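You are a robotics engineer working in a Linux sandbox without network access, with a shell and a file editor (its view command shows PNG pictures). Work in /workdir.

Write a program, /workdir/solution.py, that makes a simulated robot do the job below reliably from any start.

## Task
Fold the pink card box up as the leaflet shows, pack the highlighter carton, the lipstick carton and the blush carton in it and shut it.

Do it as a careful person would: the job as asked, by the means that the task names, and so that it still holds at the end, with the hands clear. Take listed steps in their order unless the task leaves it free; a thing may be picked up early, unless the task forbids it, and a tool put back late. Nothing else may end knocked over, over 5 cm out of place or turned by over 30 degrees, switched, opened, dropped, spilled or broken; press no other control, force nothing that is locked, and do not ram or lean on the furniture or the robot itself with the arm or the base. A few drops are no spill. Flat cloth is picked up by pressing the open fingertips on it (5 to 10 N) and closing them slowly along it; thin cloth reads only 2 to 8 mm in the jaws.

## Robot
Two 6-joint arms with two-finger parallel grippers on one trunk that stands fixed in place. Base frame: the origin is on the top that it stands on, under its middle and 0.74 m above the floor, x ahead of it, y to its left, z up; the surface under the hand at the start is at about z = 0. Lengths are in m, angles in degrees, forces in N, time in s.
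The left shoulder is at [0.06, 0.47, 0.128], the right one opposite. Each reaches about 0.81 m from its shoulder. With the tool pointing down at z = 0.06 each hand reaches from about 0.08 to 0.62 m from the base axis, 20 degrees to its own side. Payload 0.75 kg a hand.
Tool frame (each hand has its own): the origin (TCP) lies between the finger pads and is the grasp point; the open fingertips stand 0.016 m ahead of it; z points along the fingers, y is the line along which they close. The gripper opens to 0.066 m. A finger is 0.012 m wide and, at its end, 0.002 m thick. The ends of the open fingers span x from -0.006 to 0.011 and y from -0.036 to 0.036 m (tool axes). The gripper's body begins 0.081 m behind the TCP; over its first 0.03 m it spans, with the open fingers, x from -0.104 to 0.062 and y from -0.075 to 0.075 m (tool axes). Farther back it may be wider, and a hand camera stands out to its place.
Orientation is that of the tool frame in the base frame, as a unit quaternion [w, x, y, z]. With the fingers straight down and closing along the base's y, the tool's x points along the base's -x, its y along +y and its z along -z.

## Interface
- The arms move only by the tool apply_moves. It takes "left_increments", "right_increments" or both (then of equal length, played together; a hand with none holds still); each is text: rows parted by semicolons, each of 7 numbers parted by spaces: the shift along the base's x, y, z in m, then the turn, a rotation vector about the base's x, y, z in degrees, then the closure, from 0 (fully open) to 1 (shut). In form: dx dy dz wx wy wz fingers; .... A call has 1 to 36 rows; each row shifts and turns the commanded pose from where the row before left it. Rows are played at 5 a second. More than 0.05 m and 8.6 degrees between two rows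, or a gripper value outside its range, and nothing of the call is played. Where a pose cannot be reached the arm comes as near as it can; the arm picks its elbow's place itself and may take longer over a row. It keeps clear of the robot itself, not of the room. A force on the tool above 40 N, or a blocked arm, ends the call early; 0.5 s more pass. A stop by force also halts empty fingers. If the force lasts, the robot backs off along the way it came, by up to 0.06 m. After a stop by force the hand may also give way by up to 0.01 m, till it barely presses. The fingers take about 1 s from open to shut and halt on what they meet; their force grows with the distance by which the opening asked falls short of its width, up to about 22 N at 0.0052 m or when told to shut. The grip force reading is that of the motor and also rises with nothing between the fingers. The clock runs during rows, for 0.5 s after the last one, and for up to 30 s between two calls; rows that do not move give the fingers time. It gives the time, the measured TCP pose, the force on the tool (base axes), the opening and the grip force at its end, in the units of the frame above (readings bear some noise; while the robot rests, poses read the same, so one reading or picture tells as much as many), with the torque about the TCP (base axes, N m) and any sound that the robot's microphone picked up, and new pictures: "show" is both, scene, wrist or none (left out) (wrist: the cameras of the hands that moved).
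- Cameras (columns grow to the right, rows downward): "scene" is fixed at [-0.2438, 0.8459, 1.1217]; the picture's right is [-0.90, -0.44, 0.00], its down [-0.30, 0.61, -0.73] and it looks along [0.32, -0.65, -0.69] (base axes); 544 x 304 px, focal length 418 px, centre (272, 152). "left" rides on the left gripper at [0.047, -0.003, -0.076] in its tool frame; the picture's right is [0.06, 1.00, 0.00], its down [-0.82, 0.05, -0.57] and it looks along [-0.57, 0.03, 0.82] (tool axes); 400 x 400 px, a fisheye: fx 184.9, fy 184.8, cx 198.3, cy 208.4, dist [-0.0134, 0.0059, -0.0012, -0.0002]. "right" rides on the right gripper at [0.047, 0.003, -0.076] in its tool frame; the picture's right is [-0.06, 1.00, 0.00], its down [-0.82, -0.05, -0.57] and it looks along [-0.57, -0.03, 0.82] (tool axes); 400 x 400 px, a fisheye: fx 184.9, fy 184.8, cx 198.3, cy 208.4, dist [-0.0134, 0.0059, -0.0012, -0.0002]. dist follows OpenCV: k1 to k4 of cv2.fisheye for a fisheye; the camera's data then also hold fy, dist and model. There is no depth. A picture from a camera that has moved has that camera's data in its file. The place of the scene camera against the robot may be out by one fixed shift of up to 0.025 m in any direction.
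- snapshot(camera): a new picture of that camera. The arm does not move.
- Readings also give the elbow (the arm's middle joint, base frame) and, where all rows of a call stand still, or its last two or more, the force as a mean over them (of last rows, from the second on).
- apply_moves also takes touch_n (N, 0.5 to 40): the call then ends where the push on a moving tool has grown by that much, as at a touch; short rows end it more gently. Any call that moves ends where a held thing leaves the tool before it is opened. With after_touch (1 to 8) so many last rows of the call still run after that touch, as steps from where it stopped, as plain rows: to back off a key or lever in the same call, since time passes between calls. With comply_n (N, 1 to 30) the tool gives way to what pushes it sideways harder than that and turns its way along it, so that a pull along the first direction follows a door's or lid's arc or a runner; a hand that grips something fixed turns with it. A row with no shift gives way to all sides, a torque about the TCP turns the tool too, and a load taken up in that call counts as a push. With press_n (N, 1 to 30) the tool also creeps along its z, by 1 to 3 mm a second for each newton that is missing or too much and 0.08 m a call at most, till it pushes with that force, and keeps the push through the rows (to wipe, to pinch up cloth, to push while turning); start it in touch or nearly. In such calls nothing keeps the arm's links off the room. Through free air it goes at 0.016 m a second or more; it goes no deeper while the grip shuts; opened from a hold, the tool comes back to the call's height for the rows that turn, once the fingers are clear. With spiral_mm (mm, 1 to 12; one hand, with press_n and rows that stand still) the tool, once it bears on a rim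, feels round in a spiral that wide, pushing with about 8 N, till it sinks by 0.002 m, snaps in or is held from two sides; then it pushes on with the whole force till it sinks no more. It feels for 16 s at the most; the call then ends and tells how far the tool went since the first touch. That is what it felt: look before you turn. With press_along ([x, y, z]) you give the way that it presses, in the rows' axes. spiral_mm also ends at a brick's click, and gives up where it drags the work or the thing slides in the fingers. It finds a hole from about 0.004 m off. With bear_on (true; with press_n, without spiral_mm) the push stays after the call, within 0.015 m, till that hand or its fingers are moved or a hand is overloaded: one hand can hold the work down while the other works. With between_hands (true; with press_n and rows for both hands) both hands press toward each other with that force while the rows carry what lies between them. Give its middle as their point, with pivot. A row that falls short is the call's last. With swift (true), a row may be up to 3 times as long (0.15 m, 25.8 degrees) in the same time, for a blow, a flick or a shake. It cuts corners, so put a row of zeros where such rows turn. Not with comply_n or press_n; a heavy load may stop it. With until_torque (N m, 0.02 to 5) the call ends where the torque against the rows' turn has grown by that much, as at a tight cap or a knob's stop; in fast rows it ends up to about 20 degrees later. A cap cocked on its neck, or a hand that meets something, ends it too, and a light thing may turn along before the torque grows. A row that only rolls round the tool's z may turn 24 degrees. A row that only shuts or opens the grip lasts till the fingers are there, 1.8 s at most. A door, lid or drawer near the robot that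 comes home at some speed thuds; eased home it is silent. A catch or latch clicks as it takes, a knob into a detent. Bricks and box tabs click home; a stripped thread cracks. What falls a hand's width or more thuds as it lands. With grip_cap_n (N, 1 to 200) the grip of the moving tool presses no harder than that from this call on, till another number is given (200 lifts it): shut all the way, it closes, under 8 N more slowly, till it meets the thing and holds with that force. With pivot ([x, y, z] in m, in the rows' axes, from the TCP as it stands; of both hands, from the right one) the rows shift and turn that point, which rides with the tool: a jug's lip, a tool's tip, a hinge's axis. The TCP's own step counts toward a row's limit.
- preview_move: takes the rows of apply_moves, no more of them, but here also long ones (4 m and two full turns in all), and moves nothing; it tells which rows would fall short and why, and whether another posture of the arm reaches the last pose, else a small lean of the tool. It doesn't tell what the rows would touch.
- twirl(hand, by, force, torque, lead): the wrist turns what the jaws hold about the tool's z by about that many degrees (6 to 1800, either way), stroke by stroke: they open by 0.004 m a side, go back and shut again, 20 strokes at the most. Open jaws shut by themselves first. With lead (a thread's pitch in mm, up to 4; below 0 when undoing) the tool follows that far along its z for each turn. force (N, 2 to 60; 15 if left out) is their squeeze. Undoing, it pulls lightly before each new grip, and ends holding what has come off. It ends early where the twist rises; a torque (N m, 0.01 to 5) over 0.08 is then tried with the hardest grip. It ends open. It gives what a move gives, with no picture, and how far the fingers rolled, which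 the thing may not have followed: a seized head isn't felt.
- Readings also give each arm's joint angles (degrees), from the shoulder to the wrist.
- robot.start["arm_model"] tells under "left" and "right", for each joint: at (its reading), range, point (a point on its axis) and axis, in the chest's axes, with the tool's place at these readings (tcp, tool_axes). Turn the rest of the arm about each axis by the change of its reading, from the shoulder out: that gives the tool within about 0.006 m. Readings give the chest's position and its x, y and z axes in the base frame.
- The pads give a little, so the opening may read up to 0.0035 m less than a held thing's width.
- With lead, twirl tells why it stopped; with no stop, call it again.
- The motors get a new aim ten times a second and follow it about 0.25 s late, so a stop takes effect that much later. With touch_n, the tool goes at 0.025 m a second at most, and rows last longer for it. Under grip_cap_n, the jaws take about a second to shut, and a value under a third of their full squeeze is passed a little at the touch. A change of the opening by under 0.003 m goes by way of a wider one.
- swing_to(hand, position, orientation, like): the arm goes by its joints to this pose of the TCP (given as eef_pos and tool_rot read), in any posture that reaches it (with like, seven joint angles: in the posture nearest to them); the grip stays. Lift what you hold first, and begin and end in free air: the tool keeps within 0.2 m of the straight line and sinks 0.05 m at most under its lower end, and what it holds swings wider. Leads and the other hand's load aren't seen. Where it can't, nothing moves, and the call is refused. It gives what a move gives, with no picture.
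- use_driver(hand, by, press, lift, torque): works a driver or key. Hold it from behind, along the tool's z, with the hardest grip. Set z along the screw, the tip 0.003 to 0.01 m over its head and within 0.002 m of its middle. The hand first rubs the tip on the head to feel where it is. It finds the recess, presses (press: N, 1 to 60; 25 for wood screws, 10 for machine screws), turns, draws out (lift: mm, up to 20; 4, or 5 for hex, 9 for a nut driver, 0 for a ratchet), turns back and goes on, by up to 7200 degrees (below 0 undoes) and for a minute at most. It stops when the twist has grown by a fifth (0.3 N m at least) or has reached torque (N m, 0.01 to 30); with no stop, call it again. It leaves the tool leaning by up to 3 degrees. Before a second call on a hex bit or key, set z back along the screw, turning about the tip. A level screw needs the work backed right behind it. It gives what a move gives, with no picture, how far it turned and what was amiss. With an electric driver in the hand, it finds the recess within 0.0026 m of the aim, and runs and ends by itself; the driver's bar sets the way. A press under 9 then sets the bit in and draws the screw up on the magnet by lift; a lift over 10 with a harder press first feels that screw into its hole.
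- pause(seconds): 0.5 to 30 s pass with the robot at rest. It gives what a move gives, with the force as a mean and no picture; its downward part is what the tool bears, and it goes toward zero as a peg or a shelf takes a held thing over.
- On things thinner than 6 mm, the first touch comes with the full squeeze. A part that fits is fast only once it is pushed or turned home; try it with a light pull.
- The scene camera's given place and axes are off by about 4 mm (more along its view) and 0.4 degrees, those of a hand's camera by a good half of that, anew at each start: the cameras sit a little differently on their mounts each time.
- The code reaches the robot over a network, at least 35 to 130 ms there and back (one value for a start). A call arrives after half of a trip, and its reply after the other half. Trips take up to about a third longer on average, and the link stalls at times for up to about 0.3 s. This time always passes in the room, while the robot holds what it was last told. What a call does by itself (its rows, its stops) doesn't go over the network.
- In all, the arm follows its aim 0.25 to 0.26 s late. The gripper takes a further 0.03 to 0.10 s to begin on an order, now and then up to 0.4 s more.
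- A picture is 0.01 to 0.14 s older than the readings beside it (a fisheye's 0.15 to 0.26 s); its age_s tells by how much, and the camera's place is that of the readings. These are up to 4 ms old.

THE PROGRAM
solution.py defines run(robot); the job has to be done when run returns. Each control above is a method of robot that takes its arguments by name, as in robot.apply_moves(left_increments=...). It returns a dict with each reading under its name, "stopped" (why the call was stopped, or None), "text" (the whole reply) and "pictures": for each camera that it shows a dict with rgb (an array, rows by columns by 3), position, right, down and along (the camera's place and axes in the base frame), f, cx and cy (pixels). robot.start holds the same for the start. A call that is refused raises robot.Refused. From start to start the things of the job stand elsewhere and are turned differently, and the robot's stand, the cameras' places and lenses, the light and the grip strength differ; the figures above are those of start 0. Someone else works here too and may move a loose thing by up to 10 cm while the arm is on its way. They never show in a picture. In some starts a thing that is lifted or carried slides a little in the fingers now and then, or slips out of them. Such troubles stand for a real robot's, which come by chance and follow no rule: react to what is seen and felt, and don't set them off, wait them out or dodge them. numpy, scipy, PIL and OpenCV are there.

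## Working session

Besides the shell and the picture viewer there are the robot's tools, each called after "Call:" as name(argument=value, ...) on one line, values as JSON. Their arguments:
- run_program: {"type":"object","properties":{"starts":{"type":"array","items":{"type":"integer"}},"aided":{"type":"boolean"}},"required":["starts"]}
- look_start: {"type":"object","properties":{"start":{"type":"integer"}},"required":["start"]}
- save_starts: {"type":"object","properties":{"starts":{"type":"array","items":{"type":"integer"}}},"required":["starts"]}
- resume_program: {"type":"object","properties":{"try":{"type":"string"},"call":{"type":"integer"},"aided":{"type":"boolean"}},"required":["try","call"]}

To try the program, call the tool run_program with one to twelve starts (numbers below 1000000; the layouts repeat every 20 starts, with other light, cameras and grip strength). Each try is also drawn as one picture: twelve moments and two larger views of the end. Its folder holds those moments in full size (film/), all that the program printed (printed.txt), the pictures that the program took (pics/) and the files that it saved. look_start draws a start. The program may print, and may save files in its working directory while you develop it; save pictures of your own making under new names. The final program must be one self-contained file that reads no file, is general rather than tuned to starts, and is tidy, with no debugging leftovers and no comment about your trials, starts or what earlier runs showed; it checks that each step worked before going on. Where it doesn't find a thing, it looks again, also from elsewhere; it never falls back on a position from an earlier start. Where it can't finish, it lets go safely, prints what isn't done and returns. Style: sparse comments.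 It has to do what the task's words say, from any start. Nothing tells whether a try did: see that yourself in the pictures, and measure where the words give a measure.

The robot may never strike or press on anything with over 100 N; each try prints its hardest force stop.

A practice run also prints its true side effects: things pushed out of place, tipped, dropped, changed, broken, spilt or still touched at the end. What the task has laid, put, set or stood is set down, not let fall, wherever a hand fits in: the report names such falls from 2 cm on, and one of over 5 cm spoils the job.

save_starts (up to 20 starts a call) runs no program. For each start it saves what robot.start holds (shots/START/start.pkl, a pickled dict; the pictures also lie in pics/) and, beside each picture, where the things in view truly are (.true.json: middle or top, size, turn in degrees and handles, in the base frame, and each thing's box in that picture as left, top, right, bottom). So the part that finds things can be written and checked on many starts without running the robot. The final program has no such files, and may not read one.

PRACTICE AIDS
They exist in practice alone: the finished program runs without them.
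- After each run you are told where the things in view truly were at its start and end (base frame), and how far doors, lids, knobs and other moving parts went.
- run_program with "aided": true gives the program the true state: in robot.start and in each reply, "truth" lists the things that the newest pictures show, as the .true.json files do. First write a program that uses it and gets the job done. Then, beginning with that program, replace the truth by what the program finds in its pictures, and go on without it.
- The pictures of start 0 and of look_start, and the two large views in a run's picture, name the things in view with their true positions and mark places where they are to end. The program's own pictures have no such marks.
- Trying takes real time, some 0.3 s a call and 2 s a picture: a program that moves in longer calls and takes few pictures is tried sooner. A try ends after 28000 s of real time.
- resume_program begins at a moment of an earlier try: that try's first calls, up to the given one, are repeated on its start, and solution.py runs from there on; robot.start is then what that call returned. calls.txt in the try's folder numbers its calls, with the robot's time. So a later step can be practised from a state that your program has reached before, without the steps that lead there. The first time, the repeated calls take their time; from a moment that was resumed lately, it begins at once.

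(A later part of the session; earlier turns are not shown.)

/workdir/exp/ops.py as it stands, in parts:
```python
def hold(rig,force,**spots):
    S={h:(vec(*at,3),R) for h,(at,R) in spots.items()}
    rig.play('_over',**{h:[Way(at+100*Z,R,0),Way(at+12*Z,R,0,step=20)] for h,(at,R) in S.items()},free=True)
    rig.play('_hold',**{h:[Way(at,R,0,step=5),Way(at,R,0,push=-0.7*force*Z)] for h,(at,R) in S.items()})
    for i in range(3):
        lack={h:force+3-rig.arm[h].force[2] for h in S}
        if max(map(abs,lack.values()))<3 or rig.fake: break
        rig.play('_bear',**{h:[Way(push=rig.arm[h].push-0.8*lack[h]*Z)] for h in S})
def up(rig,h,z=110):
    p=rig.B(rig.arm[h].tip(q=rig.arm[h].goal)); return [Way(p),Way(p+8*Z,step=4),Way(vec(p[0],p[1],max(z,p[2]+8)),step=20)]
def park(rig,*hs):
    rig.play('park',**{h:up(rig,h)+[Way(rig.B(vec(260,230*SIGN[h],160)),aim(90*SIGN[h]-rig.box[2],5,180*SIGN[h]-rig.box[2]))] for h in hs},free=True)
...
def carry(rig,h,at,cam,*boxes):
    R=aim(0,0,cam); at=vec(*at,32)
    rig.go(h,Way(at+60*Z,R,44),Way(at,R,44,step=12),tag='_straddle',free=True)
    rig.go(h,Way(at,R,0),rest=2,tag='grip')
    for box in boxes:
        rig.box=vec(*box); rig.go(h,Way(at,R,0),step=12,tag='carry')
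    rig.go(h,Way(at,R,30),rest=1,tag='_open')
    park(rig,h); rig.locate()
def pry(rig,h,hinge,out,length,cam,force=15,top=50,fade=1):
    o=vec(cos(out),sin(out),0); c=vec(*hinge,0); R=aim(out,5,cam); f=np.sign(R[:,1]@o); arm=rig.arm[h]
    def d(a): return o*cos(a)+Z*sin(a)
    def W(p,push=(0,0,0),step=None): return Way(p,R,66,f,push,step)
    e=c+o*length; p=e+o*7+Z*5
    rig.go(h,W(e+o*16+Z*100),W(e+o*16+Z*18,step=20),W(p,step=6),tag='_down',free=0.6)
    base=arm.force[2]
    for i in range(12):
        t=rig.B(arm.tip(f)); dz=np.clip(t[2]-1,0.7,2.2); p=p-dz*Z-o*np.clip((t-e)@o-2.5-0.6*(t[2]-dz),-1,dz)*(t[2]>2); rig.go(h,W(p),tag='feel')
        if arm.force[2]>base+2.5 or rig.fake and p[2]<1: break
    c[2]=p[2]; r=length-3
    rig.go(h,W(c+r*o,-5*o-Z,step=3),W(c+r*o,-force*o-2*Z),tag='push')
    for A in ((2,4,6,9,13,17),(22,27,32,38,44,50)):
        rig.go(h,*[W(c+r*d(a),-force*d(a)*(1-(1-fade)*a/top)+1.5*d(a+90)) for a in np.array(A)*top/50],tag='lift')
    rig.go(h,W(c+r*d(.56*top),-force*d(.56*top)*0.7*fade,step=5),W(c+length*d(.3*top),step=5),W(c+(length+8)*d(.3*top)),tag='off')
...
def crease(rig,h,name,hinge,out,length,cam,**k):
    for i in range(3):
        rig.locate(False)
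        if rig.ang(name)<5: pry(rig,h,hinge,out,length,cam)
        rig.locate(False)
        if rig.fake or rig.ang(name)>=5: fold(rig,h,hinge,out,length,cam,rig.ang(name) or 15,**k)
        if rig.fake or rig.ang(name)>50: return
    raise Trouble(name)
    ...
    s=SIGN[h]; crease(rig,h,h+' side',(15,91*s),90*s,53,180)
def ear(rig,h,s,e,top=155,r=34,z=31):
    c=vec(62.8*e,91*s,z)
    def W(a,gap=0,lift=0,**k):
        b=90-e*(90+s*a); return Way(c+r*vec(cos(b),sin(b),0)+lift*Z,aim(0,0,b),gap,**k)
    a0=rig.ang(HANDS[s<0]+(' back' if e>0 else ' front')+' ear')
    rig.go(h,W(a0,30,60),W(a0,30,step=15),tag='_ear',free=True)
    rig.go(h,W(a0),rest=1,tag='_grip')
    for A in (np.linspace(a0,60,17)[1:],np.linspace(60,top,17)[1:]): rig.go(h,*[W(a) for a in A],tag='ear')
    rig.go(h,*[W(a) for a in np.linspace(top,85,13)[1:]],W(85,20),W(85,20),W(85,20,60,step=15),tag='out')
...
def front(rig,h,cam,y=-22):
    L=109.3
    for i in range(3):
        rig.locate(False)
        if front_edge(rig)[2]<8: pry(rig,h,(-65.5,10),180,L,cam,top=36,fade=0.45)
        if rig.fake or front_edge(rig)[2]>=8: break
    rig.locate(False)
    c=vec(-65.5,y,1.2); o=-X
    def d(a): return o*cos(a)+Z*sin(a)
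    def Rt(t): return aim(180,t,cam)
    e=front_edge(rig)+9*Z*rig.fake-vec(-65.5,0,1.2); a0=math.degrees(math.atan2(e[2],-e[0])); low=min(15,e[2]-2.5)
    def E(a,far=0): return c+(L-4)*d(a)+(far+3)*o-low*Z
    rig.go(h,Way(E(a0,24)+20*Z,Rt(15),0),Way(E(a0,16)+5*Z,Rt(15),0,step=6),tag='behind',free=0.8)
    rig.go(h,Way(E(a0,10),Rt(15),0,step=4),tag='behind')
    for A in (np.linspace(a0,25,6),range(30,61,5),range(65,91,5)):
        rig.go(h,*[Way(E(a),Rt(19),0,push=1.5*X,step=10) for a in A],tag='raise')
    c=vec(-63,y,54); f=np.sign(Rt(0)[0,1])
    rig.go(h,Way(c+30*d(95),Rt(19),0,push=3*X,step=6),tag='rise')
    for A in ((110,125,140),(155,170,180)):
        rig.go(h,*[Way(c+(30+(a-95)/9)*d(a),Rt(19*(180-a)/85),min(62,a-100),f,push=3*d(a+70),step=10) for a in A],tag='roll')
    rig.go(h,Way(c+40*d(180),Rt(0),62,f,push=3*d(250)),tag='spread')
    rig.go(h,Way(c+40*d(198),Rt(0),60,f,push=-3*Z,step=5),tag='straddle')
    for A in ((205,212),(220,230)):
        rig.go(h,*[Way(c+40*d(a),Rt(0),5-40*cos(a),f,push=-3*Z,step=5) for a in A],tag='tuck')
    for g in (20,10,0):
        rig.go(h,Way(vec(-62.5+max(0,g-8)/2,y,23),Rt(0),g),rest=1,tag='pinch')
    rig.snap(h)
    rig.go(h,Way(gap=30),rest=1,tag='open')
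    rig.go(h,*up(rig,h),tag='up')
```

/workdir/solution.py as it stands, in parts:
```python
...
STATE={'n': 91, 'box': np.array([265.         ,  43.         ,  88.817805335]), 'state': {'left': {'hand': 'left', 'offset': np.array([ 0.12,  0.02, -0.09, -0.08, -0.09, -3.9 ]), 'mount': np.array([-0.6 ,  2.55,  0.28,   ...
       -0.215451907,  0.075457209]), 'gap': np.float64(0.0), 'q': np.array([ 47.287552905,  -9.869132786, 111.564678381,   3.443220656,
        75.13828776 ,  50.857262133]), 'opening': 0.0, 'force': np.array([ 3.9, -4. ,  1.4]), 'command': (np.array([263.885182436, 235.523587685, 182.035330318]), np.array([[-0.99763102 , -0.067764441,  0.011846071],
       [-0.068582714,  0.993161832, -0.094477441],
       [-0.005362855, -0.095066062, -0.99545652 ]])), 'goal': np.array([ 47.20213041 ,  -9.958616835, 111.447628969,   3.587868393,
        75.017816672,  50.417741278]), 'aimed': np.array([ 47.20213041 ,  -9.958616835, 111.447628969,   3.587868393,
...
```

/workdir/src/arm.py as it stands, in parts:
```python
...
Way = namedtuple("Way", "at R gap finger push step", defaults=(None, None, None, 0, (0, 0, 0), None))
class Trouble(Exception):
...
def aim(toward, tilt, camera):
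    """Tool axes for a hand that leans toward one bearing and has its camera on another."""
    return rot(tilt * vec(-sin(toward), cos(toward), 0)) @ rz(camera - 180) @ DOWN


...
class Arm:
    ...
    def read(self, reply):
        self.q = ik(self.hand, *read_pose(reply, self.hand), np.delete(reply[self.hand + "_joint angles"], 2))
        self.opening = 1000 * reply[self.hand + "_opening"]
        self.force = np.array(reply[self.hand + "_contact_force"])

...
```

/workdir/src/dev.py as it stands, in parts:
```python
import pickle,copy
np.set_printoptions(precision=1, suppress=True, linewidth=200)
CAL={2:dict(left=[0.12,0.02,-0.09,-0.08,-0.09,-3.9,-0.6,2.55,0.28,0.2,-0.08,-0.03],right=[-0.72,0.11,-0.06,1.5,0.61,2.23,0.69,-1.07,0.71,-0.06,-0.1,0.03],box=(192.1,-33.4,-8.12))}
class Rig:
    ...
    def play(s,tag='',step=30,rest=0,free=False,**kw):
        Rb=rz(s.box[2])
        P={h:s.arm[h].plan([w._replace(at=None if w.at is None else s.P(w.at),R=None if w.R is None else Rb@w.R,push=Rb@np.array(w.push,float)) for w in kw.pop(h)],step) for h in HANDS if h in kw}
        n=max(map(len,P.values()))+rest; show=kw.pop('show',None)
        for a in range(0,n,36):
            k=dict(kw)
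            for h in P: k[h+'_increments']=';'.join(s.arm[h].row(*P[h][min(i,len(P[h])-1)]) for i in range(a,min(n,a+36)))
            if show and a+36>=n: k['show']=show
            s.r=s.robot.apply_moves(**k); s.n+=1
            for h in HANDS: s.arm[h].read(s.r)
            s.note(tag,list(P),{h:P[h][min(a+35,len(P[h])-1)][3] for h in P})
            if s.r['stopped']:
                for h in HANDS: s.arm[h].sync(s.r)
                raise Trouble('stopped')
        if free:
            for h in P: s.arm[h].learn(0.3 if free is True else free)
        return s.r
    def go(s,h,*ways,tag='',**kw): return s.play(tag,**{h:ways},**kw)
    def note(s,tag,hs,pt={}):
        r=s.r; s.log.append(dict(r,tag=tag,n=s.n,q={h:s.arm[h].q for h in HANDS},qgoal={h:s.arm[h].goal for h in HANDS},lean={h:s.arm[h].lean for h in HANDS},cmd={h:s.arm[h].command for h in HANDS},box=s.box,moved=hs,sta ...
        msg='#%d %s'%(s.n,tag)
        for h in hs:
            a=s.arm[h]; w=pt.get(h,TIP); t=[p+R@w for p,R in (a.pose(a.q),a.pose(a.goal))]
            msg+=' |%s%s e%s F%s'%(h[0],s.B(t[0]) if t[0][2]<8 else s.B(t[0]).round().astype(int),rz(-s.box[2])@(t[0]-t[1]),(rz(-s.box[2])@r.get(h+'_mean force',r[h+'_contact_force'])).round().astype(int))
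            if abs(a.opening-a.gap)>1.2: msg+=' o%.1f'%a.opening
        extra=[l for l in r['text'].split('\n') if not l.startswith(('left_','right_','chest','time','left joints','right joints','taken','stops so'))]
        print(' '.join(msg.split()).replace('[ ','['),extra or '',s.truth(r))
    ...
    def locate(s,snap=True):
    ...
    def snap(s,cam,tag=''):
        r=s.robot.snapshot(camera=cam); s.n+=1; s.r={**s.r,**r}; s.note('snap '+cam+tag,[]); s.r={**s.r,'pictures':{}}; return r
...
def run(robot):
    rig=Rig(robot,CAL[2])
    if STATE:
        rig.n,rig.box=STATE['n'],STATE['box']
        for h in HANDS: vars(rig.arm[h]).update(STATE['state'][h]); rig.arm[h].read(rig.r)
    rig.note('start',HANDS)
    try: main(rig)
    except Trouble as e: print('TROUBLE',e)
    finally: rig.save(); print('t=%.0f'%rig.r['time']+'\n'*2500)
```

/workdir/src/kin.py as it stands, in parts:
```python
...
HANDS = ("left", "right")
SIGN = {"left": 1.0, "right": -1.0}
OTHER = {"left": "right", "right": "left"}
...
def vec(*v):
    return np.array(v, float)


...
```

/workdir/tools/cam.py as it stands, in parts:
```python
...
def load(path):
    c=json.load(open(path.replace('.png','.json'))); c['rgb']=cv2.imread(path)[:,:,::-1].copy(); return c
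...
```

```bash
cd /workdir && python3 - <<'E'
s=open('exp/ops.py').read()
s=s.replace("top=155,r=34,z=31","top=168,r=47,z=35")
s=s.replace("""    rig.locate(False)
    c=vec(-65.5,y,1.2); o=-X""","""    rig.go(OTHER[h],*up(rig,OTHER[h],80),tag='_up'); rig.locate(False)
    clamp(rig,OTHER[h],(25,91),aim(0,12,180))
    rig.locate(False)
    c=vec(-65.5,y,1.2); o=-X""")
s=s.replace("def pry(","""def clamp(rig,h,at,R,force=6):
    at=vec(*at,30)
    rig.go(h,Way(at+50*Z,R,36),Way(at,R,36,step=12),tag='_straddle',free=True)
    rig.go(h,Way(at,R,0),rest=2,tag='_grip')
    rig.go(h,Way(at,R,0,push=-force*Z),tag='clamp')
def unclamp(rig,h):
    rig.go(h,Way(),Way(gap=30),rest=1,tag='_open')
def pry(""")
s=s.replace("    rig.go(h,*up(rig,h),tag='up')\n","    rig.go(h,*up(rig,h),tag='up'); unclamp(rig,OTHER[h])\n")
open('exp/ops.py','w').write(s)
s=open('src/dev.py').read()
s=s.replace("                raise Trouble('stopped')","                if 'held thing' not in s.r['stopped']: raise Trouble('stopped')")
open('src/dev.py','w').write(s)
E
cat > exp/e14.py <<'E'
def main(rig):
    rig.locate()
    hold(rig,12,right=((-88,0),aim(180,15,20)))
    for s in (1,-1): rig.locate(False); ear(rig,'left',s,1)
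    park(rig,*HANDS); rig.locate()
    hold(rig,12,left=((92,0),aim(0,15,160)))
    for s in (1,-1): rig.locate(False); ear(rig,'right',s,-1)
    park(rig,*HANDS); rig.locate()
    hold(rig,22,left=((0,10),aim(0,15,160)))
    front(rig,'right',90)
    park(rig,*HANDS); rig.locate()
E
./mk 019:63 ops e14 && python3 tools/dry.py 019:63 | head; grep -h -o "stopped in row.*" runs/021*/printed.txt
```

```text
TROUBLE the left hand cannot reach [185.  63.  35.]
t=133
stopped in row 3 (right hand): the held thing left the tool; the commanded pose is now the measured one'] wt=120 fw=102 lfe=170
```

```bash
cd /workdir && cat > exp/e14.py <<'E'
def main(rig):
    rig.locate()
    carry(rig,'left',(0,91),0,(255,50,104))
    hold(rig,12,right=((-88,0),aim(180,15,0)))
    for s in (1,-1): rig.locate(False); ear(rig,'left',s,1)
    park(rig,*HANDS); rig.locate()
    carry(rig,'left',(0,91),0,(265,50,72))
    hold(rig,12,left=((92,0),aim(0,15,180)))
    for s in (1,-1): rig.locate(False); ear(rig,'right',s,-1)
    park(rig,*HANDS); rig.locate()
    hold(rig,22,left=((0,10),aim(0,15,180)))
    front(rig,'right',90)
    park(rig,*HANDS); rig.locate()
E
./mk 019:63 ops e14 && python3 tools/dry.py 019:63 | head
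```

```text
#127 straddle |r[-25 -22 42] ['65 34 72 -1 72 80; NEAR 24 l_rail r_rail '] 
#128 tuck |r[-29 -22 33] ['65 36 70 -1 72 81; NEAR 22 l_rail r_rail '] 
#129 tuck |r[-37 -22 23] ['65 35 72 -1 70 80; NEAR 22 l_rail r_rail '] 
#130 pinch |r[-56 -22 23] ['65 35 74 -1 69 80; NEAR 23 l_rail r_rail '] 
t=321
```

Call:
resume_program(try="019_start2", call=63, aided=true)

```text
start 2: the program ran to its end; ended at 331 s after 78 calls; force stops 0; side effects: none; picture: runs/022_start2/film.png
truly, at the start (base frame, m): pink card box middle [0.192, -0.033, 0.001], turned -98.0 degrees; highlighter carton middle [0.066, -0.263, 0.017], turned -83.0 degrees; pink card box inside top [0.194, -0.034, 0.003], turned -98.0 degrees; lipstick carton middle [0.154, -0.261, 0.019], turned -94.0 degrees; blush carton middle [0.242, -0.259, 0.017], turned -97.0 degrees; white wash cloth middle [0.305, -0.442, 0.019], its own corners [[0.378, -0.394, 0.003], [0.371, -0.505, 0.003], [0.236, -0.401, 0.003], [0.378, -0.367, 0.013]], 36% lying open; lilac tray middle [0.44, -0.705, 0.018], turned -90.0 degrees; pink card box right lid wing middle [0.358, -0.165, 0.001], turned to 0.0 degrees (shut 90.0, open 0.0); narrow work board middle [0.154, -0.261, 0.004], turned -89.0 degrees; pink card box right back ear middle [0.266, -0.162, 0.001], turned to 0.0 degrees (shut 90.0, open 0.0); white tray middle [0.125, -0.662, 0.018], turned -90.0 degrees
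truly, at the end (base frame, m): pink card box middle [0.267, 0.051, 0.001], turned -17.0 degrees; highlighter carton middle [0.066, -0.263, 0.017], turned -83.0 degrees; pink card box inside top [0.268, 0.052, 0.003], turned -17.0 degrees; lipstick carton middle [0.154, -0.261, 0.019], turned -94.0 degrees; blush carton middle [0.242, -0.259, 0.017], turned -97.0 degrees; pink card box left lid wing middle [0.22, 0.257, 0.001], turned to 0.5 degrees (shut 90.0, open 0.0); pink card box left back ear middle [0.227, 0.131, 0.027], turned to 86.1 degrees (shut 90.0, open 0.0); pink card box lid middle [0.321, 0.222, 0.001], turned to 0.0 degrees (shut 90.0, open 0.0); pink card box back wall middle [0.295, 0.139, 0.001], turned to -0.0 degrees (shut 90.0, open 0.0); pink card box lid flap middle [0.346, 0.302, 0.001], turned to 0.0 degrees (shut 90.0, open 0.0); narrow work board middle [0.154, -0.261, 0.004], turned -89.0 degrees; pink card box left side middle [0.18, 0.078, 0.028], turned to 90.4 degrees (shut 90.0, open 0.0); pink card box right back ear middle [0.397, 0.099, 0.027], turned to -40.5 degrees (shut 90.0, open 0.0); pink card box right lid wing middle [0.424, 0.193, 0.001], turned to 0.3 degrees (shut 90.0, open 0.0); pink card box wall top middle [0.248, -0.009, 0.055], turned to 71.3 degrees (shut 90.0, open 0.0); pink card box right front ear middle [0.307, -0.028, 0.027], turned to 89.6 degrees (shut 90.0, open 0.0)
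truly, parts that move: pink card box right lid wing turns from 90 (shut) to 0 (open) degrees: 0 at the start, 0 to 0.4 on the way, 0.3 at the end; pink card box right back ear turns from 90 (shut) to 0 (open) degrees: 0 at the start, -40.5 to 0 on the way, -40.5 at the end; pink card box right side turns from 90 (shut) to 0 (open) degrees: 86.9 at the start, 86.7 to 90.3 on the way, 90.1 at the end; pink card box left side turns from 90 (shut) to 0 (open) degrees: 87.9 at the start, 87.9 to 91.5 on the way, 90.4 at the end; pink card box left back ear turns from 90 (shut) to 0 (open) degrees: -40 at the start, -40 to 161.7 on the way, 86.1 at the end; pink card box back wall turns from 90 (shut) to 0 (open) degrees: 0.1 at the start, -0.5 to 0.7 on the way, -0 at the end; pink card box front wall turns from 90 (shut) to 0 (open) degrees: -0 at the start, -0 to 90.5 on the way, 89.7 at the end; pink card box right front ear turns from 90 (shut) to 0 (open) degrees: -39.9 at the start, -39.9 to 162.3 on the way, 89.6 at the end
```

```bash
cd /workdir && sed -i "s/-e '^#\[0-9\]\* _'/-e '^#[0-9]* _' -e '^box' -e ' feel ' -e 'snap scene *\$'/" pr && ./pr 0 160 | grep -v -e park
```

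```text
runs/022_start2
#63 start |l[188 7 160] e[0.2 0.2 0.3] F[-4 -4 1] |r[-276 -8 161] e[-3.8 1.7 0.6] F[1 -1 0]  blus(242 -259 17 -7/0) lips(154 -261 19 -4/0) high(66 -263 17 7/0) 
#66 grip |l[-1 90 32] e[-0.6 -0.7 0.5] F[-1 0 4] o1.4  ls=90
#67 carry |l[-1 89 33] e[-0.5 -1.8 1.3] F[7 -1 0] o1.4  pink(257 50 2 104/0)
#75 ear |l[86 51 35] e[-0.1 1.1 -0. ] F[8 2 2] o1.4  pink(258 51 1 104/0) lbe=60 ls=89
#76 ear |l[20 78 35] e[3.1 -3.7 -0.5] F[12 1 1] o1.7  lbe=162
#77 out |l[67 43 94] e[0. -1.6 -0.6] F[-1 0 -4]  lbe=86
#80 ear |l[86 -50 36] e[-0.2 0.3 0.6] F[5 2 0]  
#81 ear |l[18 -82 37] e[0.8 -1.1 1.8] F[7 2 0]  
#82 out |l[68 -45 95] e[0.9 -0.8 0.4] F[-1 -1 -4]  
#86 grip |l[0 92 32] e[-0.2 0.6 -0. ] F[-2 0 3] o1.4  pink(258 51 1 103/0)
#87 carry |l[-1 89 32] e[-0.6 -1.5 0.4] F[-6 -4 -1] o1.4  pink(267 50 1 72/0)
#95 ear |r[-87 49 35] e[-1.1 -1.7 0.2] F[-7 0 3] o1.4  lfe=60
#96 ear |r[-18 76 36] e[-0.8 -5.6 1.3] F[-5 -1 1] o1.4  pink(268 49 2 73/0) lfe=163
#97 out |r[-68 42 92] e[-1.3 -2.3 -3.4] F[1 0 -4]  lfe=86
#100 ear |r[-88 -48 34] e[-1.7 2.3 -0.9] F[-11 2 0] o1.4  rfe=60 rs=90
#101 ear |r[-18 -76 35] e[-0.7 5.6 -0.3] F[-12 3 -2] o1.4  pink(266 48 2 72/1) rfe=162 rs=89
#102 out |r[-68 -45 92] e[-1.3 -0.4 -2.6] F[1 0 -4]  pink(266 48 1 72/0) rfe=86
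#113 push |r[-174.7 11.4 0.8] e[-2.9 1.4 1.6] F[-20 0 3]  
#114 lift |r[-171 11 19] e[-1.8 1.4 -2.8] F[-11 0 -2]  iw=10 wt=10
#115 lift |r[-151 11 61] e[1. 0.9 -0.8] F[-10 1 0]  iw=14 wt=20 fw=19
#116 off |r[-181 10 19] e[-0.7 -0.1 -2.3] F[8 -1 -2]  iw=1 wt=7 fw=5
#120 clamp |l[24 93 28] e[-0.6 1.6 -1.9] F[1 1 10] o1.4  
#121 behind |r[-189 -22 8] e[-0.8 0.5 -0.1] F[-5 0 1]  
#122 behind |r[-182.9 -21.8 2.5] e[-0.4 0.2 -0.6] F[-5 1 0]  
#123 raise |r[-166 -24 28] e[-2.1 -2.2 -2.4] F[-3 -1 -5]  pink(266 51 1 73/0) ls=90 iw=7 wt=13 fw=13
#124 raise |r[-121 -24 78] e[0.6 -2.2 0.4] F[-8 0 1]  iw=12 wt=20 fw=44 lfe=88
#125 raise |r[-68 -23 92] e[0.5 -0.6 0.2] F[-7 1 0]  iw=6 wt=14 fw=81 rfe=89 lfe=89 rs=88
#126 rise |r[-58 -23 85] e[1.9 -1. 1.4] F[-8 2 0]  fw=89
#127 roll |r[-34 -24 79] e[1.8 -1.8 2.4] F[-8 0 1]  pink(267 52 1 74/0) iw=13 wt=39 fw=90 rfe=90
#128 roll |r[-22 -23 56] e[1.7 -1. 2. ] F[-7 0 1]  wt=79 rs=89
#129 spread |r[-22 -23 56] e[1.2 -0.9 1.7] F[-8 1 1]  iw=12
#130 straddle |r[-25 -23 43] e[0.2 -1.2 1.3] F[0 0 6]  wt=98 iw=14 fw=88 rs=90
#131 tuck |r[-29 -23 34] e[0.2 -0.6 1.4] F[2 -1 6]  pink(266 50 1 72/0) iw=27
#132 tuck |r[-37 -22 24] e[-0. 0.2 0.2] F[5 -1 2]  iw=46
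#133 pinch |r[-57 -23 21] e[-0.4 -0.6 -1.8] F[-3 1 -1] ['stopped in row 3 (right hand): the held thing left the tool; the commanded pose is now the measured one
#134 pinch |r[-59 -24 25] e[2.6 -1.8 1.8] F[8 -2 -2]  pink(267 51 3 73/1) iw=100 fw=89 wt=74
#135 pinch |r[-59 -24 25] e[3.3 -2.5 2. ] F[9 -2 -2] o6.7  iw=109 wt=71
#136 snap right  rbe=-40
#137 open |r[-58 -24 27] e[4.7 -1.7 3.9] F[8 -1 -2]  pink(267 51 1 73/0) iw=107
#138 up |r[-57 -23 115] e[5.6 -0.9 5.3] F[1 0 -4]  
t=331
```

```bash
cd /workdir && python3 - <<'E'
import pickle,glob,cv2,numpy as np
L=pickle.load(open('runs/022_start2/log.pkl','rb'))
for e in L:
    if e['n'] in(133,134): print(e['text'][:1500]); print([k for k in e])
ks=set(k for e in L for k in e); print([k for k in ks if 'sound' in k or 'hear' in k])
e=[e for e in L if e['n']==136][0]; im=e['pictures']['right']['rgb'][:,:,::-1]
f=sorted(glob.glob('runs/022_start2/film/*'))[-1]; b=cv2.imread(f); print(b.shape)
cv2.imwrite('v/a.png',cv2.resize(im,None,fx=1.8,fy=1.8))
E
```

```text
time: 316.7
left_eef_pos: [0.1892, 0.1082, 0.0423]
left_tool_rot: [-0.087, -0.614, 0.782, -0.054]
left_contact_force: [0.6, -1.5, 0.2]
left_torque: [0.1, 0.05, 0.01]
left_opening: 0.0014
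left_gripper_force: 30.0
left_joint angles: [66.1, 9.9, 0.0, 115.9, 11.4, 46.2, 135.0]
left_elbow: [0.1051, 0.3692, 0.4131]
right_eef_pos: [0.2724, -0.0109, 0.0374]
right_tool_rot: [0.013, 0.123, 0.992, 0.005]
right_contact_force: [-1.6, -2.5, -0.8]
right_torque: [0.2, -0.02, 0.0]
right_opening: 0.0202
right_gripper_force: 0.8
right_joint angles: [65.7, 35.0, 0.0, 75.0, -1.3, 69.1, 80.2]
right_elbow: [0.151, -0.269, 0.3398]
right joints allow a turn about the tool's z of: [90.0, -250.0]
chest position: [-0.0, -0.0002, 0.128]
chest axes: [[1.0, 0.0, 0.0], [0.0, 1.0, 0.0], [0.0, 0.0, 1.0]]
stopped in row 3 (right hand): the held thing left the tool; the commanded pose is now the measured one
['stopped', 'text', 'time', 'left_eef_pos', 'left_tool_rot', 'left_contact_force', 'left_torque', 'left_opening', 'left_gripper_force', 'left_joint angles', 'left_elbow', 'right_eef_pos', 'right_tool_rot', 'right_contact_force', 'right_torque', 'right_opening', 'right_gripper_force', 'right_joint angles', 'right_elbow', "right joints allow a turn about the tool's z of", 'chest position', 'chest axes', 'stopped in row 3 (right hand)', 'truth', 'pictures', 'tag', 'n', 'q', 'qgoal', 'lean', 'cmd', 'box', 'moved', 'state']
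time: 318.5
left_eef_pos: [0.1897, 0.1083, 0.0423]
left_tool_rot: [-0.087, -0.617, 0.78, -0.054]
left_contact_force: [-0.7, -0.4, 1.7]
left_torque: [-0.06, 0.01, 0.11]
left_opening: 0.0014
left_gripper_force: 29.7
left_joint angles: [66.0, 9.9, 0.0, 115.9, 11.4, 46.2, 135.3]
left_elbow: [0.1051, 0.3692, 0.4131]
right_eef_pos: [0.273, -0.0132, 0.041]
right_tool_rot: [0.013, 0.123, 0.992, 0.003]
right_contact_force: [4.2, 7.5, -2.1]
right_torque: [-0.14, 0.01, 0.06]
right_opening: 0.0112
right_gripper_force: 4.3
right_joint angles: [65.5, 34.5, 0.0, 75.1, -1.4, 69.6, 80.1]
right_elbow: [0.151, -0.271, 0.3422]
right joints allow a turn about the tool's z of: [90.0, -250.0]
chest position: [-0.0, -0.0002, 0.128]
chest axes: [[1.0, 0.0, 0.0], [0.0, 1.0, 0.0], [0.0, 0.0, 1.0]]
['stopped', 'text', 'time', 'left_eef_pos', 'left_tool_rot', 'left_contact_force', 'left_torque', 'left_opening', 'left_gripper_force', 'left_joint angles', 'left_elbow', 'right_eef_pos', 'right_tool_rot', 'right_contact_force', 'right_torque', 'right_opening', 'right_gripper_force', 'right_joint angles', 'right_elbow', "right joints allow a turn about the tool's z of", 'chest position', 'chest axes', 'truth', 'pictures', 'tag', 'n', 'q', 'qgoal', 'lean', 'cmd', 'box', 'moved', 'state']
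[]
(400, 640, 3)
```

View /workdir/runs/022_start2/film.png

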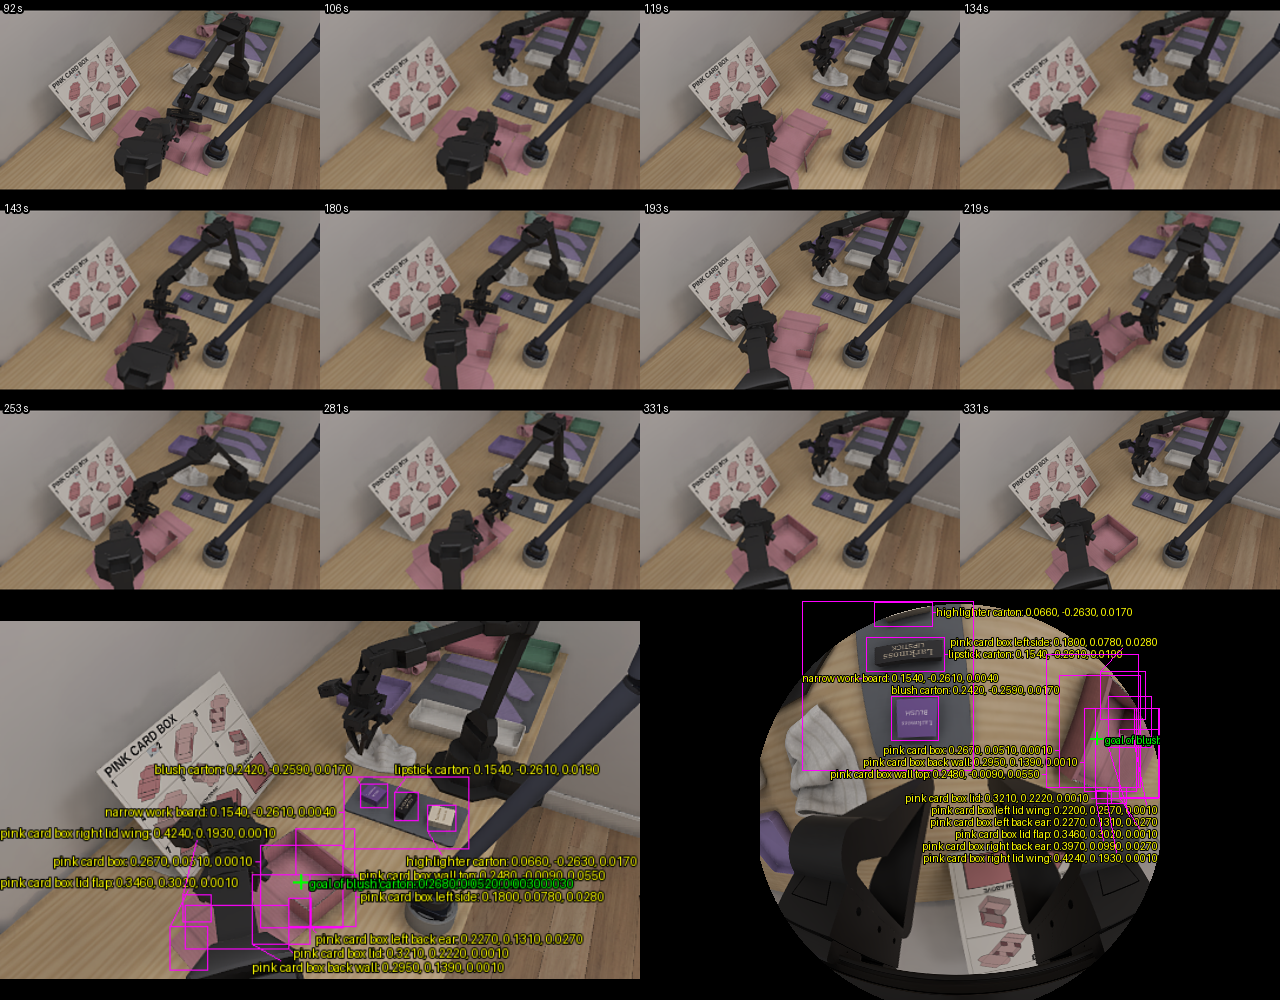

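```bash
cd /workdir && python3 - <<'E'
s=open('src/dev.py').read()
s=s.replace("state={h:copy","T=copy.deepcopy(s.T),state={h:copy").replace("rig.n,rig.box=STATE['n'],STATE['box']","rig.n,rig.box,rig.T=STATE['n'],STATE['box'],STATE['T']")
open('src/dev.py','w').write(s)
s=open('mk').read()
s=s.replace("    np.set_print","    e['T']={k:{f:t[f] for f in('now','said','centre','yaw','tilt') if f in t} for k,t in (e.get('T') or {t['name'].replace('pink card box ',''):t for x in L if x['n']<=int(n) for t in x.get('truth',[])}).items()}\n    np.set_print").replace("'state')","'state','T')")
open('mk','w').write(s)
s=open('exp/ops.py').read()
s+='''def seat(rig,h,cam=0):
    R=aim(0,0,cam); p=vec(-61.5,0,56)
    rig.go(h,Way(p+30*Z,R,0),Way(p+5*Z,R,0,step=8),tag='_over',free=True)
    for F in (4,8,14,22): rig.go(h,Way(p-Z,R,0,push=-F*Z,step=3),tag='seat')
    rig.go(h,*up(rig,h),tag='up')
'''
open('exp/ops.py','w').write(s)
E
cat > exp/e14.py <<'E'
def main(rig):
    unclamp(rig,'left'); park(rig,'left'); rig.locate(); rig.snap('right')
    seat(rig,'right',90)
    park(rig,'right'); rig.locate()
    carry(rig,'left',(0,91),0,(270,-62,84))
    hold(rig,12,right=((-35,30),aim(180,15,160)))
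    rig.locate(False); ear(rig,'left',-1,1)
    park(rig,*HANDS); rig.locate()
    hold(rig,25,right=((140,0),aim(180,15,25)))
    crease(rig,'left','lid flap',(240.7,-20),0,45,90)
    park(rig,*HANDS); rig.locate()
    carry(rig,'left',(0,91),180,(200,-20,55),(165,0,25),(150,8,0))
    for h in HANDS:
        s=SIGN[h]
        hold(rig,22,**{OTHER[h]:((185,-38*s),aim(-90*s,18,115*s))})
        crease(rig,h,h+' lid wing',(200,87.2*s),90*s,45.2,180)
        park(rig,*HANDS); rig.locate()
E
./mk 022:138 ops e14 && python3 tools/dry.py 022:138 | head -20
```

```text
#159 _ear |l[99 -122 35] ['52 48 47 0 83 -79; NEAR 2 l_d405 r_d405 '] 
#160 _grip |l[99 -122 35] ['52 48 47 0 83 -79; NEAR 2 l_d405 r_d405 '] 
#161 ear |l[86 -50 35] ['58 39 63 0 76 26; NEAR 0 l_rail r_d405 '] 
TROUBLE the left hand cannot reach [347. -52.  35.]
t=376
```

```bash
cd /workdir && python3 - <<'E'
s=open('exp/e14.py').read()
s=s.replace("""    carry(rig,'left',(0,91),0,(270,-62,84))
    hold(rig,12,right=((-35,30),aim(180,15,160)))
    rig.locate(False); ear(rig,'left',-1,1)
    park(rig,*HANDS); rig.locate()
""","""    clamp(rig,'right',(-62.5,45),aim(90,10,270))
    rig.locate(False); ear(rig,'left',-1,1); unclamp(rig,'right')
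    park(rig,*HANDS); rig.locate()
    carry(rig,'left',(0,91),0,(270,-62,84))
""")
open('exp/e14.py','w').write(s)
E
./mk 022:138 ops e14 && python3 tools/dry.py 022:138 | head -20
```

```text
#173 push |l[282.7 -20. 1. ] ['45 15 112 5 49 40; NEAR 22 l_rail r_fish '] 
#174 lift |l[281 -20 13] ['45 14 111 4 51 40; NEAR 22 l_rail r_fish '] 
#175 lift |l[268 -20 33] ['47 13 107 4 55 42; NEAR 16 l_fb r_fish '] 
#176 off |l[292 -20 15] ['44 12 112 5 51 39; NEAR 17 l_fb r_fish '] 
#179 fold |l[269 -20 25] ['45 12 110 7 52 39; NEAR 19 l_fb r_fish '] 
#180 fold |l[240 -20 35] ['44 11 111 15 48 33; NEAR 20 l_fb r_fish '] 
#181 over |l[212 -20 19] ['45 14 111 21 43 29; NEAR 13 l_rail r_rail '] 
#182 over |l[208 -20 9] ['46 15 111 21 42 29; NEAR 5 l_rail r_rail '] 
#183 press |l[207.2 -20. 5.3] ['46 16 111 22 41 28; NEAR 4 l_rail r_rail '] 
#184 back |l[253 -20 71] ['43 6 109 14 55 33; NEAR 6 l_rail r_rail '] 
#210 over |l[200 54 9] ['49 28 90 16 47 44; NEAR 22 l_rail r_fish '] 
#211 press |l[200. 53.5 5.4] ['50 29 90 16 47 44; NEAR 20 l_rail r_fish '] 
#212 back |l[200 99 71] ['48 20 90 11 58 46; NEAR 22 l_rail r_fish '] 
#230 over |r[200 -54 9] ['52 30 86 14 48 40; NEAR 22 l_fish r_rail '] 
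#231 press |r[200. -53.5 5.4] ['52 31 86 14 47 40; NEAR 20 l_fish r_rail '] 
#232 back |r[200 -99 71] ['50 22 86 9 59 42; NEAR 22 l_fish r_rail '] 
t=533
```

```bash
cd /workdir && sed -i "s/aim(180,15,25)/aim(180,22,14)/; s/90\*s,45.2,180)/90*s,45.2,180,top=171)/" exp/e14.py && ./mk 022:138 ops e14 && python3 tools/dry.py 022:138 | head -6
```

```text
#173 push |l[282.7 -20. 1. ] ['45 15 112 5 49 40; NEAR 23 l_rail r_fish '] 
#174 lift |l[281 -20 13] ['45 14 111 4 51 40; NEAR 22 l_rail r_fish '] 
#175 lift |l[268 -20 33] ['47 13 107 4 55 42; NEAR 18 l_rail r_fish '] 
#176 off |l[292 -20 15] ['44 12 112 5 51 39; NEAR 19 l_rail r_fish '] 
#179 fold |l[269 -20 25] ['45 12 110 7 52 39; NEAR 22 l_rail r_fish '] 
#181 over |l[212 -20 19] ['45 14 111 21 43 29; NEAR 13 l_rail r_fish '] 
```

Call:
resume_program(try="022_start2", call=138, aided=true)

```text
start 2: the program ran to its end; ended at 564 s after 118 calls; force stops 0; side effects: none; picture: runs/023_start2/film.png
truly, at the start (base frame, m): pink card box middle [0.192, -0.033, 0.001], turned -98.0 degrees; highlighter carton middle [0.066, -0.263, 0.017], turned -83.0 degrees; pink card box inside top [0.194, -0.034, 0.003], turned -98.0 degrees; lipstick carton middle [0.154, -0.261, 0.019], turned -94.0 degrees; blush carton middle [0.242, -0.259, 0.017], turned -97.0 degrees; white wash cloth middle [0.305, -0.442, 0.019], its own corners [[0.378, -0.394, 0.003], [0.371, -0.505, 0.003], [0.236, -0.401, 0.003], [0.378, -0.367, 0.013]], 36% lying open; lilac tray middle [0.44, -0.705, 0.018], turned -90.0 degrees; pink card box right lid wing middle [0.358, -0.165, 0.001], turned to 0.0 degrees (shut 90.0, open 0.0); narrow work board middle [0.154, -0.261, 0.004], turned -89.0 degrees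; pink card box right back ear middle [0.266, -0.162, 0.001], turned to 0.0 degrees (shut 90.0, open 0.0); white tray middle [0.125, -0.662, 0.018], turned -90.0 degrees
truly, at the end (base frame, m): pink card box middle [0.156, 0.004, 0.001], turned -89.0 degrees; highlighter carton middle [0.066, -0.263, 0.017], turned -83.0 degrees; pink card box inside top [0.158, 0.004, 0.003], turned -89.0 degrees; lipstick carton middle [0.154, -0.261, 0.019], turned -94.0 degrees; blush carton middle [0.242, -0.259, 0.017], turned -97.0 degrees; narrow work board middle [0.154, -0.261, 0.004], turned -89.0 degrees; pink card box left lid wing middle [0.337, 0.096, 0.021], turned to 86.9 degrees (shut 90.0, open 0.0); pink card box left back ear middle [0.22, 0.069, 0.028], turned to 85.8 degrees (shut 90.0, open 0.0); pink card box left side middle [0.155, 0.096, 0.028], turned to 88.8 degrees (shut 90.0, open 0.0); pink card box right lid wing middle [0.341, -0.078, 0.021], turned to 92.6 degrees (shut 90.0, open 0.0); pink card box right back ear middle [0.223, -0.057, 0.028], turned to 83.6 degrees (shut 90.0, open 0.0); pink card box right side middle [0.158, -0.087, 0.028], turned to 89.5 degrees (shut 90.0, open 0.0); white wash cloth middle [0.305, -0.442, 0.019], its own corners [[0.378, -0.394, 0.003], [0.371, -0.505, 0.003], [0.236, -0.401, 0.003], [0.378, -0.367, 0.013]], 36% lying open; pink card box left front ear middle [0.091, 0.066, 0.028], turned to 86.6 degrees (shut 90.0, open 0.0); pink card box back wall middle [0.248, 0.006, 0.001], turned to -0.0 degrees (shut 90.0, open 0.0); pink card box right front ear middle [0.093, -0.059, 0.028], turned to 87.2 degrees (shut 90.0, open 0.0)
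truly, parts that move: pink card box right lid wing turns from 90 (shut) to 0 (open) degrees: 0 at the start, 0 to 172 on the way, 92.6 at the end; pink card box right back ear turns from 90 (shut) to 0 (open) degrees: 0 at the start, -41.2 to 167.1 on the way, 83.6 at the end; pink card box lid turns from 90 (shut) to 0 (open) degrees: 0 at the start, -0.1 to 0.2 on the way, 0 at the end; pink card box lid flap turns from 90 (shut) to 0 (open) degrees: -0 at the start, -0 to 172 on the way, 94.3 at the end; pink card box back wall turns from 90 (shut) to 0 (open) degrees: 0 at the start, -1.1 to 0.7 on the way, -0 at the end; pink card box left lid wing turns from 90 (shut) to 0 (open) degrees: 0 at the start, 0 to 172 on the way, 86.9 at the end; pink card box left back ear turns from 90 (shut) to 0 (open) degrees: -40 at the start, -40 to 161.7 on the way, 85.8 at the end; pink card box inner wall turns from 90 (shut) to 0 (open) degrees: 0 at the start, 0 to 109.3 on the way, 63.6 at the end
```

```bash
cd /workdir && ./pr 0 160 | grep -v -e park
```

```text
runs/023_start2
#138 start |l[26 90 28] e[0.7 -0.5 0. ] F[0 -1 0] o1.4 |r[-57 -23 115] e[5.6 -0.8 5.2] F[1 0 -4]  
#142 snap right  
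#144 seat |r[-58 -1 59] e[3.2 -1. 4.3] F[0 0 3]  
#145 seat |r[-59 -1 56] e[2.5 -1. 0.9] F[-4 1 4]  wt=72
#146 seat |r[-59 -1 56] e[2.4 -0.9 0.7] F[-5 0 9]  
#147 seat |r[-59 -1 56] e[2.5 -0.8 0.6] F[4 -1 20]  
#148 up |r[-55 0 112] e[6.9 -0.4 1.9] F[1 0 -4]  
#153 clamp |r[-59 45 35] e[3.5 -0.3 4.7] F[3 0 9] o6.7  
#156 ear |l[86 -51 41] e[-0.1 -0.9 5.6] F[-2 -3 5] o1.4  pink(270 53 1 71/0) rbe=60
#157 ear |l[13 -82 40] e[-3.5 -0.5 5.4] F[6 8 -1] o1.4  pink(269 54 1 72/0) rbe=167
#158 out |l[68 -47 98] e[1.3 -3.2 2.6] F[1 0 -5]  pink(270 53 1 71/0) rbe=84
#163 grip |l[0 90 35] e[-0.2 -0.8 3.4] F[-1 0 3] o1.4  
#164 carry |l[-1 89 39] e[-1.3 -2. 7.1] F[10 4 0] o1.4  pink(272 -63 4 84/1)
#178 push |l[284.3 -19.4 0.8] e[1.6 0.6 2.3] F[21 3 2]  
#179 lift |l[284 -20 8] e[2.7 0.1 -2.4] F[15 -1 -4]  lf=10 iw=106
#180 lift |l[251 -7 29] e[-16.4 12.9 -1.6] F[2 3 -1]  lf=2 ls=89
#181 off |l[291 -22 13] e[-1.4 -1.6 0.7] F[-4 -5 -2]  
#187 push |l[284.3 -19.8 0.7] e[1.6 0.2 1.5] F[20 5 2]  
#188 lift |l[283 -20 10] e[2. 0. -1.9] F[15 -1 -3]  lf=14
#189 lift |l[264 -14 27] e[-4.1 5.5 -4.1] F[5 1 -1]  lf=57
#190 off |l[291 -20 12] e[-0.7 -0.2 -0.4] F[-4 -6 -3]  lf=30 iw=104
#191 behind |l[292 -18 17] e[-0.5 1.5 0.2] F[-1 -1 2]  
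#192 behind |l[286 -20 12] e[-0.7 -0.2 -0.2] F[4 5 1]  
#193 fold |l[268 -20 23] e[-0.9 0.4 -1. ] F[-1 0 -5]  lf=49
#194 fold |l[241 -21 34] e[2. -0.9 -1.3] F[-1 -4 -3]  lf=88
#195 over |l[211 -20 18] e[-0.8 -0.1 -0.6] F[4 4 3]  lf=151 lfe=87 iw=64
#196 over |l[207 -21 9] e[-0.8 -1.1 -0.5] F[3 2 4]  lf=171
#197 press |l[206.8 -20.8 7.5] e[-0.4 -0.8 2.2] F[3 1 16]  lf=172
#198 back |l[253 -20 69] e[-0.1 -0.3 -2.2] F[0 0 -5]  lf=94
#200 snap scene  rfe=87
#202 grip |l[-2 92 30] e[-1.7 0.9 -1.6] F[2 1 2] o1.4  
#203 carry |l[-1 88 31] e[-0.8 -3.2 -0.9] F[-6 -6 0] o1.4  pink(205 -21 2 56/0) ls=88
#204 carry |l[1 88 32] e[0.8 -3.5 -0.3] F[-2 -7 -1] o1.4  pink(170 -3 2 25/1)
#205 carry |l[1 89 32] e[0.9 -1.5 0.1] F[2 -7 1] o1.4  pink(155 6 2 1/1) bw=-1
#219 push |l[200.7 130.4 0.3] e[0.7 1. 1.8] F[-4 20 5]  
#220 lift |l[200.5 129.7 5.2] e[0.5 2.1 -5.6] F[3 11 -5]  llw=7
#221 lift |l[200 123 24] e[0.5 8.8 -6.7] F[-6 21 5]  llw=33
#222 off |l[201 140 9] e[0.9 1. -3.2] F[6 -7 -1]  llw=14
#223 behind |l[199.9 144. 7.8] e[-0.1 -0.2 -0.5] F[-4 5 1]  
#224 behind |l[201.1 137.9 3.9] e[1.1 -0.3 0.6] F[-3 5 2]  
#225 fold |l[202 119 24] e[1.6 3.8 -2.5] F[-2 5 -3]  llw=44
#226 fold |l[202 89 32] e[2.4 2.7 -3.3] F[6 -4 1]  llw=89
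#227 over |l[202 60 20] e[2.3 1.2 0.5] F[-3 6 3]  llw=148
#228 over |l[202 55 9] e[2.2 1. -0. ] F[-3 5 3]  llw=168
#229 press |l[201.7 55.1 7.2] e[1.7 1.1 -0.4] F[-2 4 6]  llw=172
#230 back |l[200 99 69] e[0.2 -0. -2.5] F[0 0 -4]  llw=92
#243 push |r[201.2 -131.4 0.4] e[1.2 -2. 2.4] F[-5 -22 7]  
#244 lift |r[201.7 -130.9 4.6] e[1.7 -3.4 -5.7] F[2 -13 -4]  rlw=6
#245 lift |r[202 -124 25] e[2. -9.3 -5.5] F[-7 -22 6]  rlw=35
#246 off |r[199.8 -138.8 8. ] e[-0.2 -0.2 -3.8] F[5 6 -2]  rlw=26
#247 behind |r[199 -141 15] e[-1.4 -0.2 -0.4] F[-4 -6 1]  
#248 behind |r[201 -134 12] e[1. 1. 2.] F[-4 -6 0]  
#249 fold |r[201 -114 22] e[0.8 1.1 -2.2] F[0 -1 -3]  rlw=52
#250 fold |r[201 -89 31] e[1.4 -2.7 -3.9] F[6 3 -2]  rlw=91
#251 over |r[201 -58 20] e[1.1 0.5 0.7] F[-2 -5 2]  rlw=150
#252 over |r[201 -54 9] e[0.9 0.6 -0. ] F[-3 -5 2]  rlw=169
#253 press |r[200.9 -53.2 7.6] e[0.9 0.7 -0.1] F[-3 -4 7]  rlw=172
#254 back |r[201 -98 66] e[1.2 1.2 -5. ] F[-1 0 -4]  rlw=93
t=564
```

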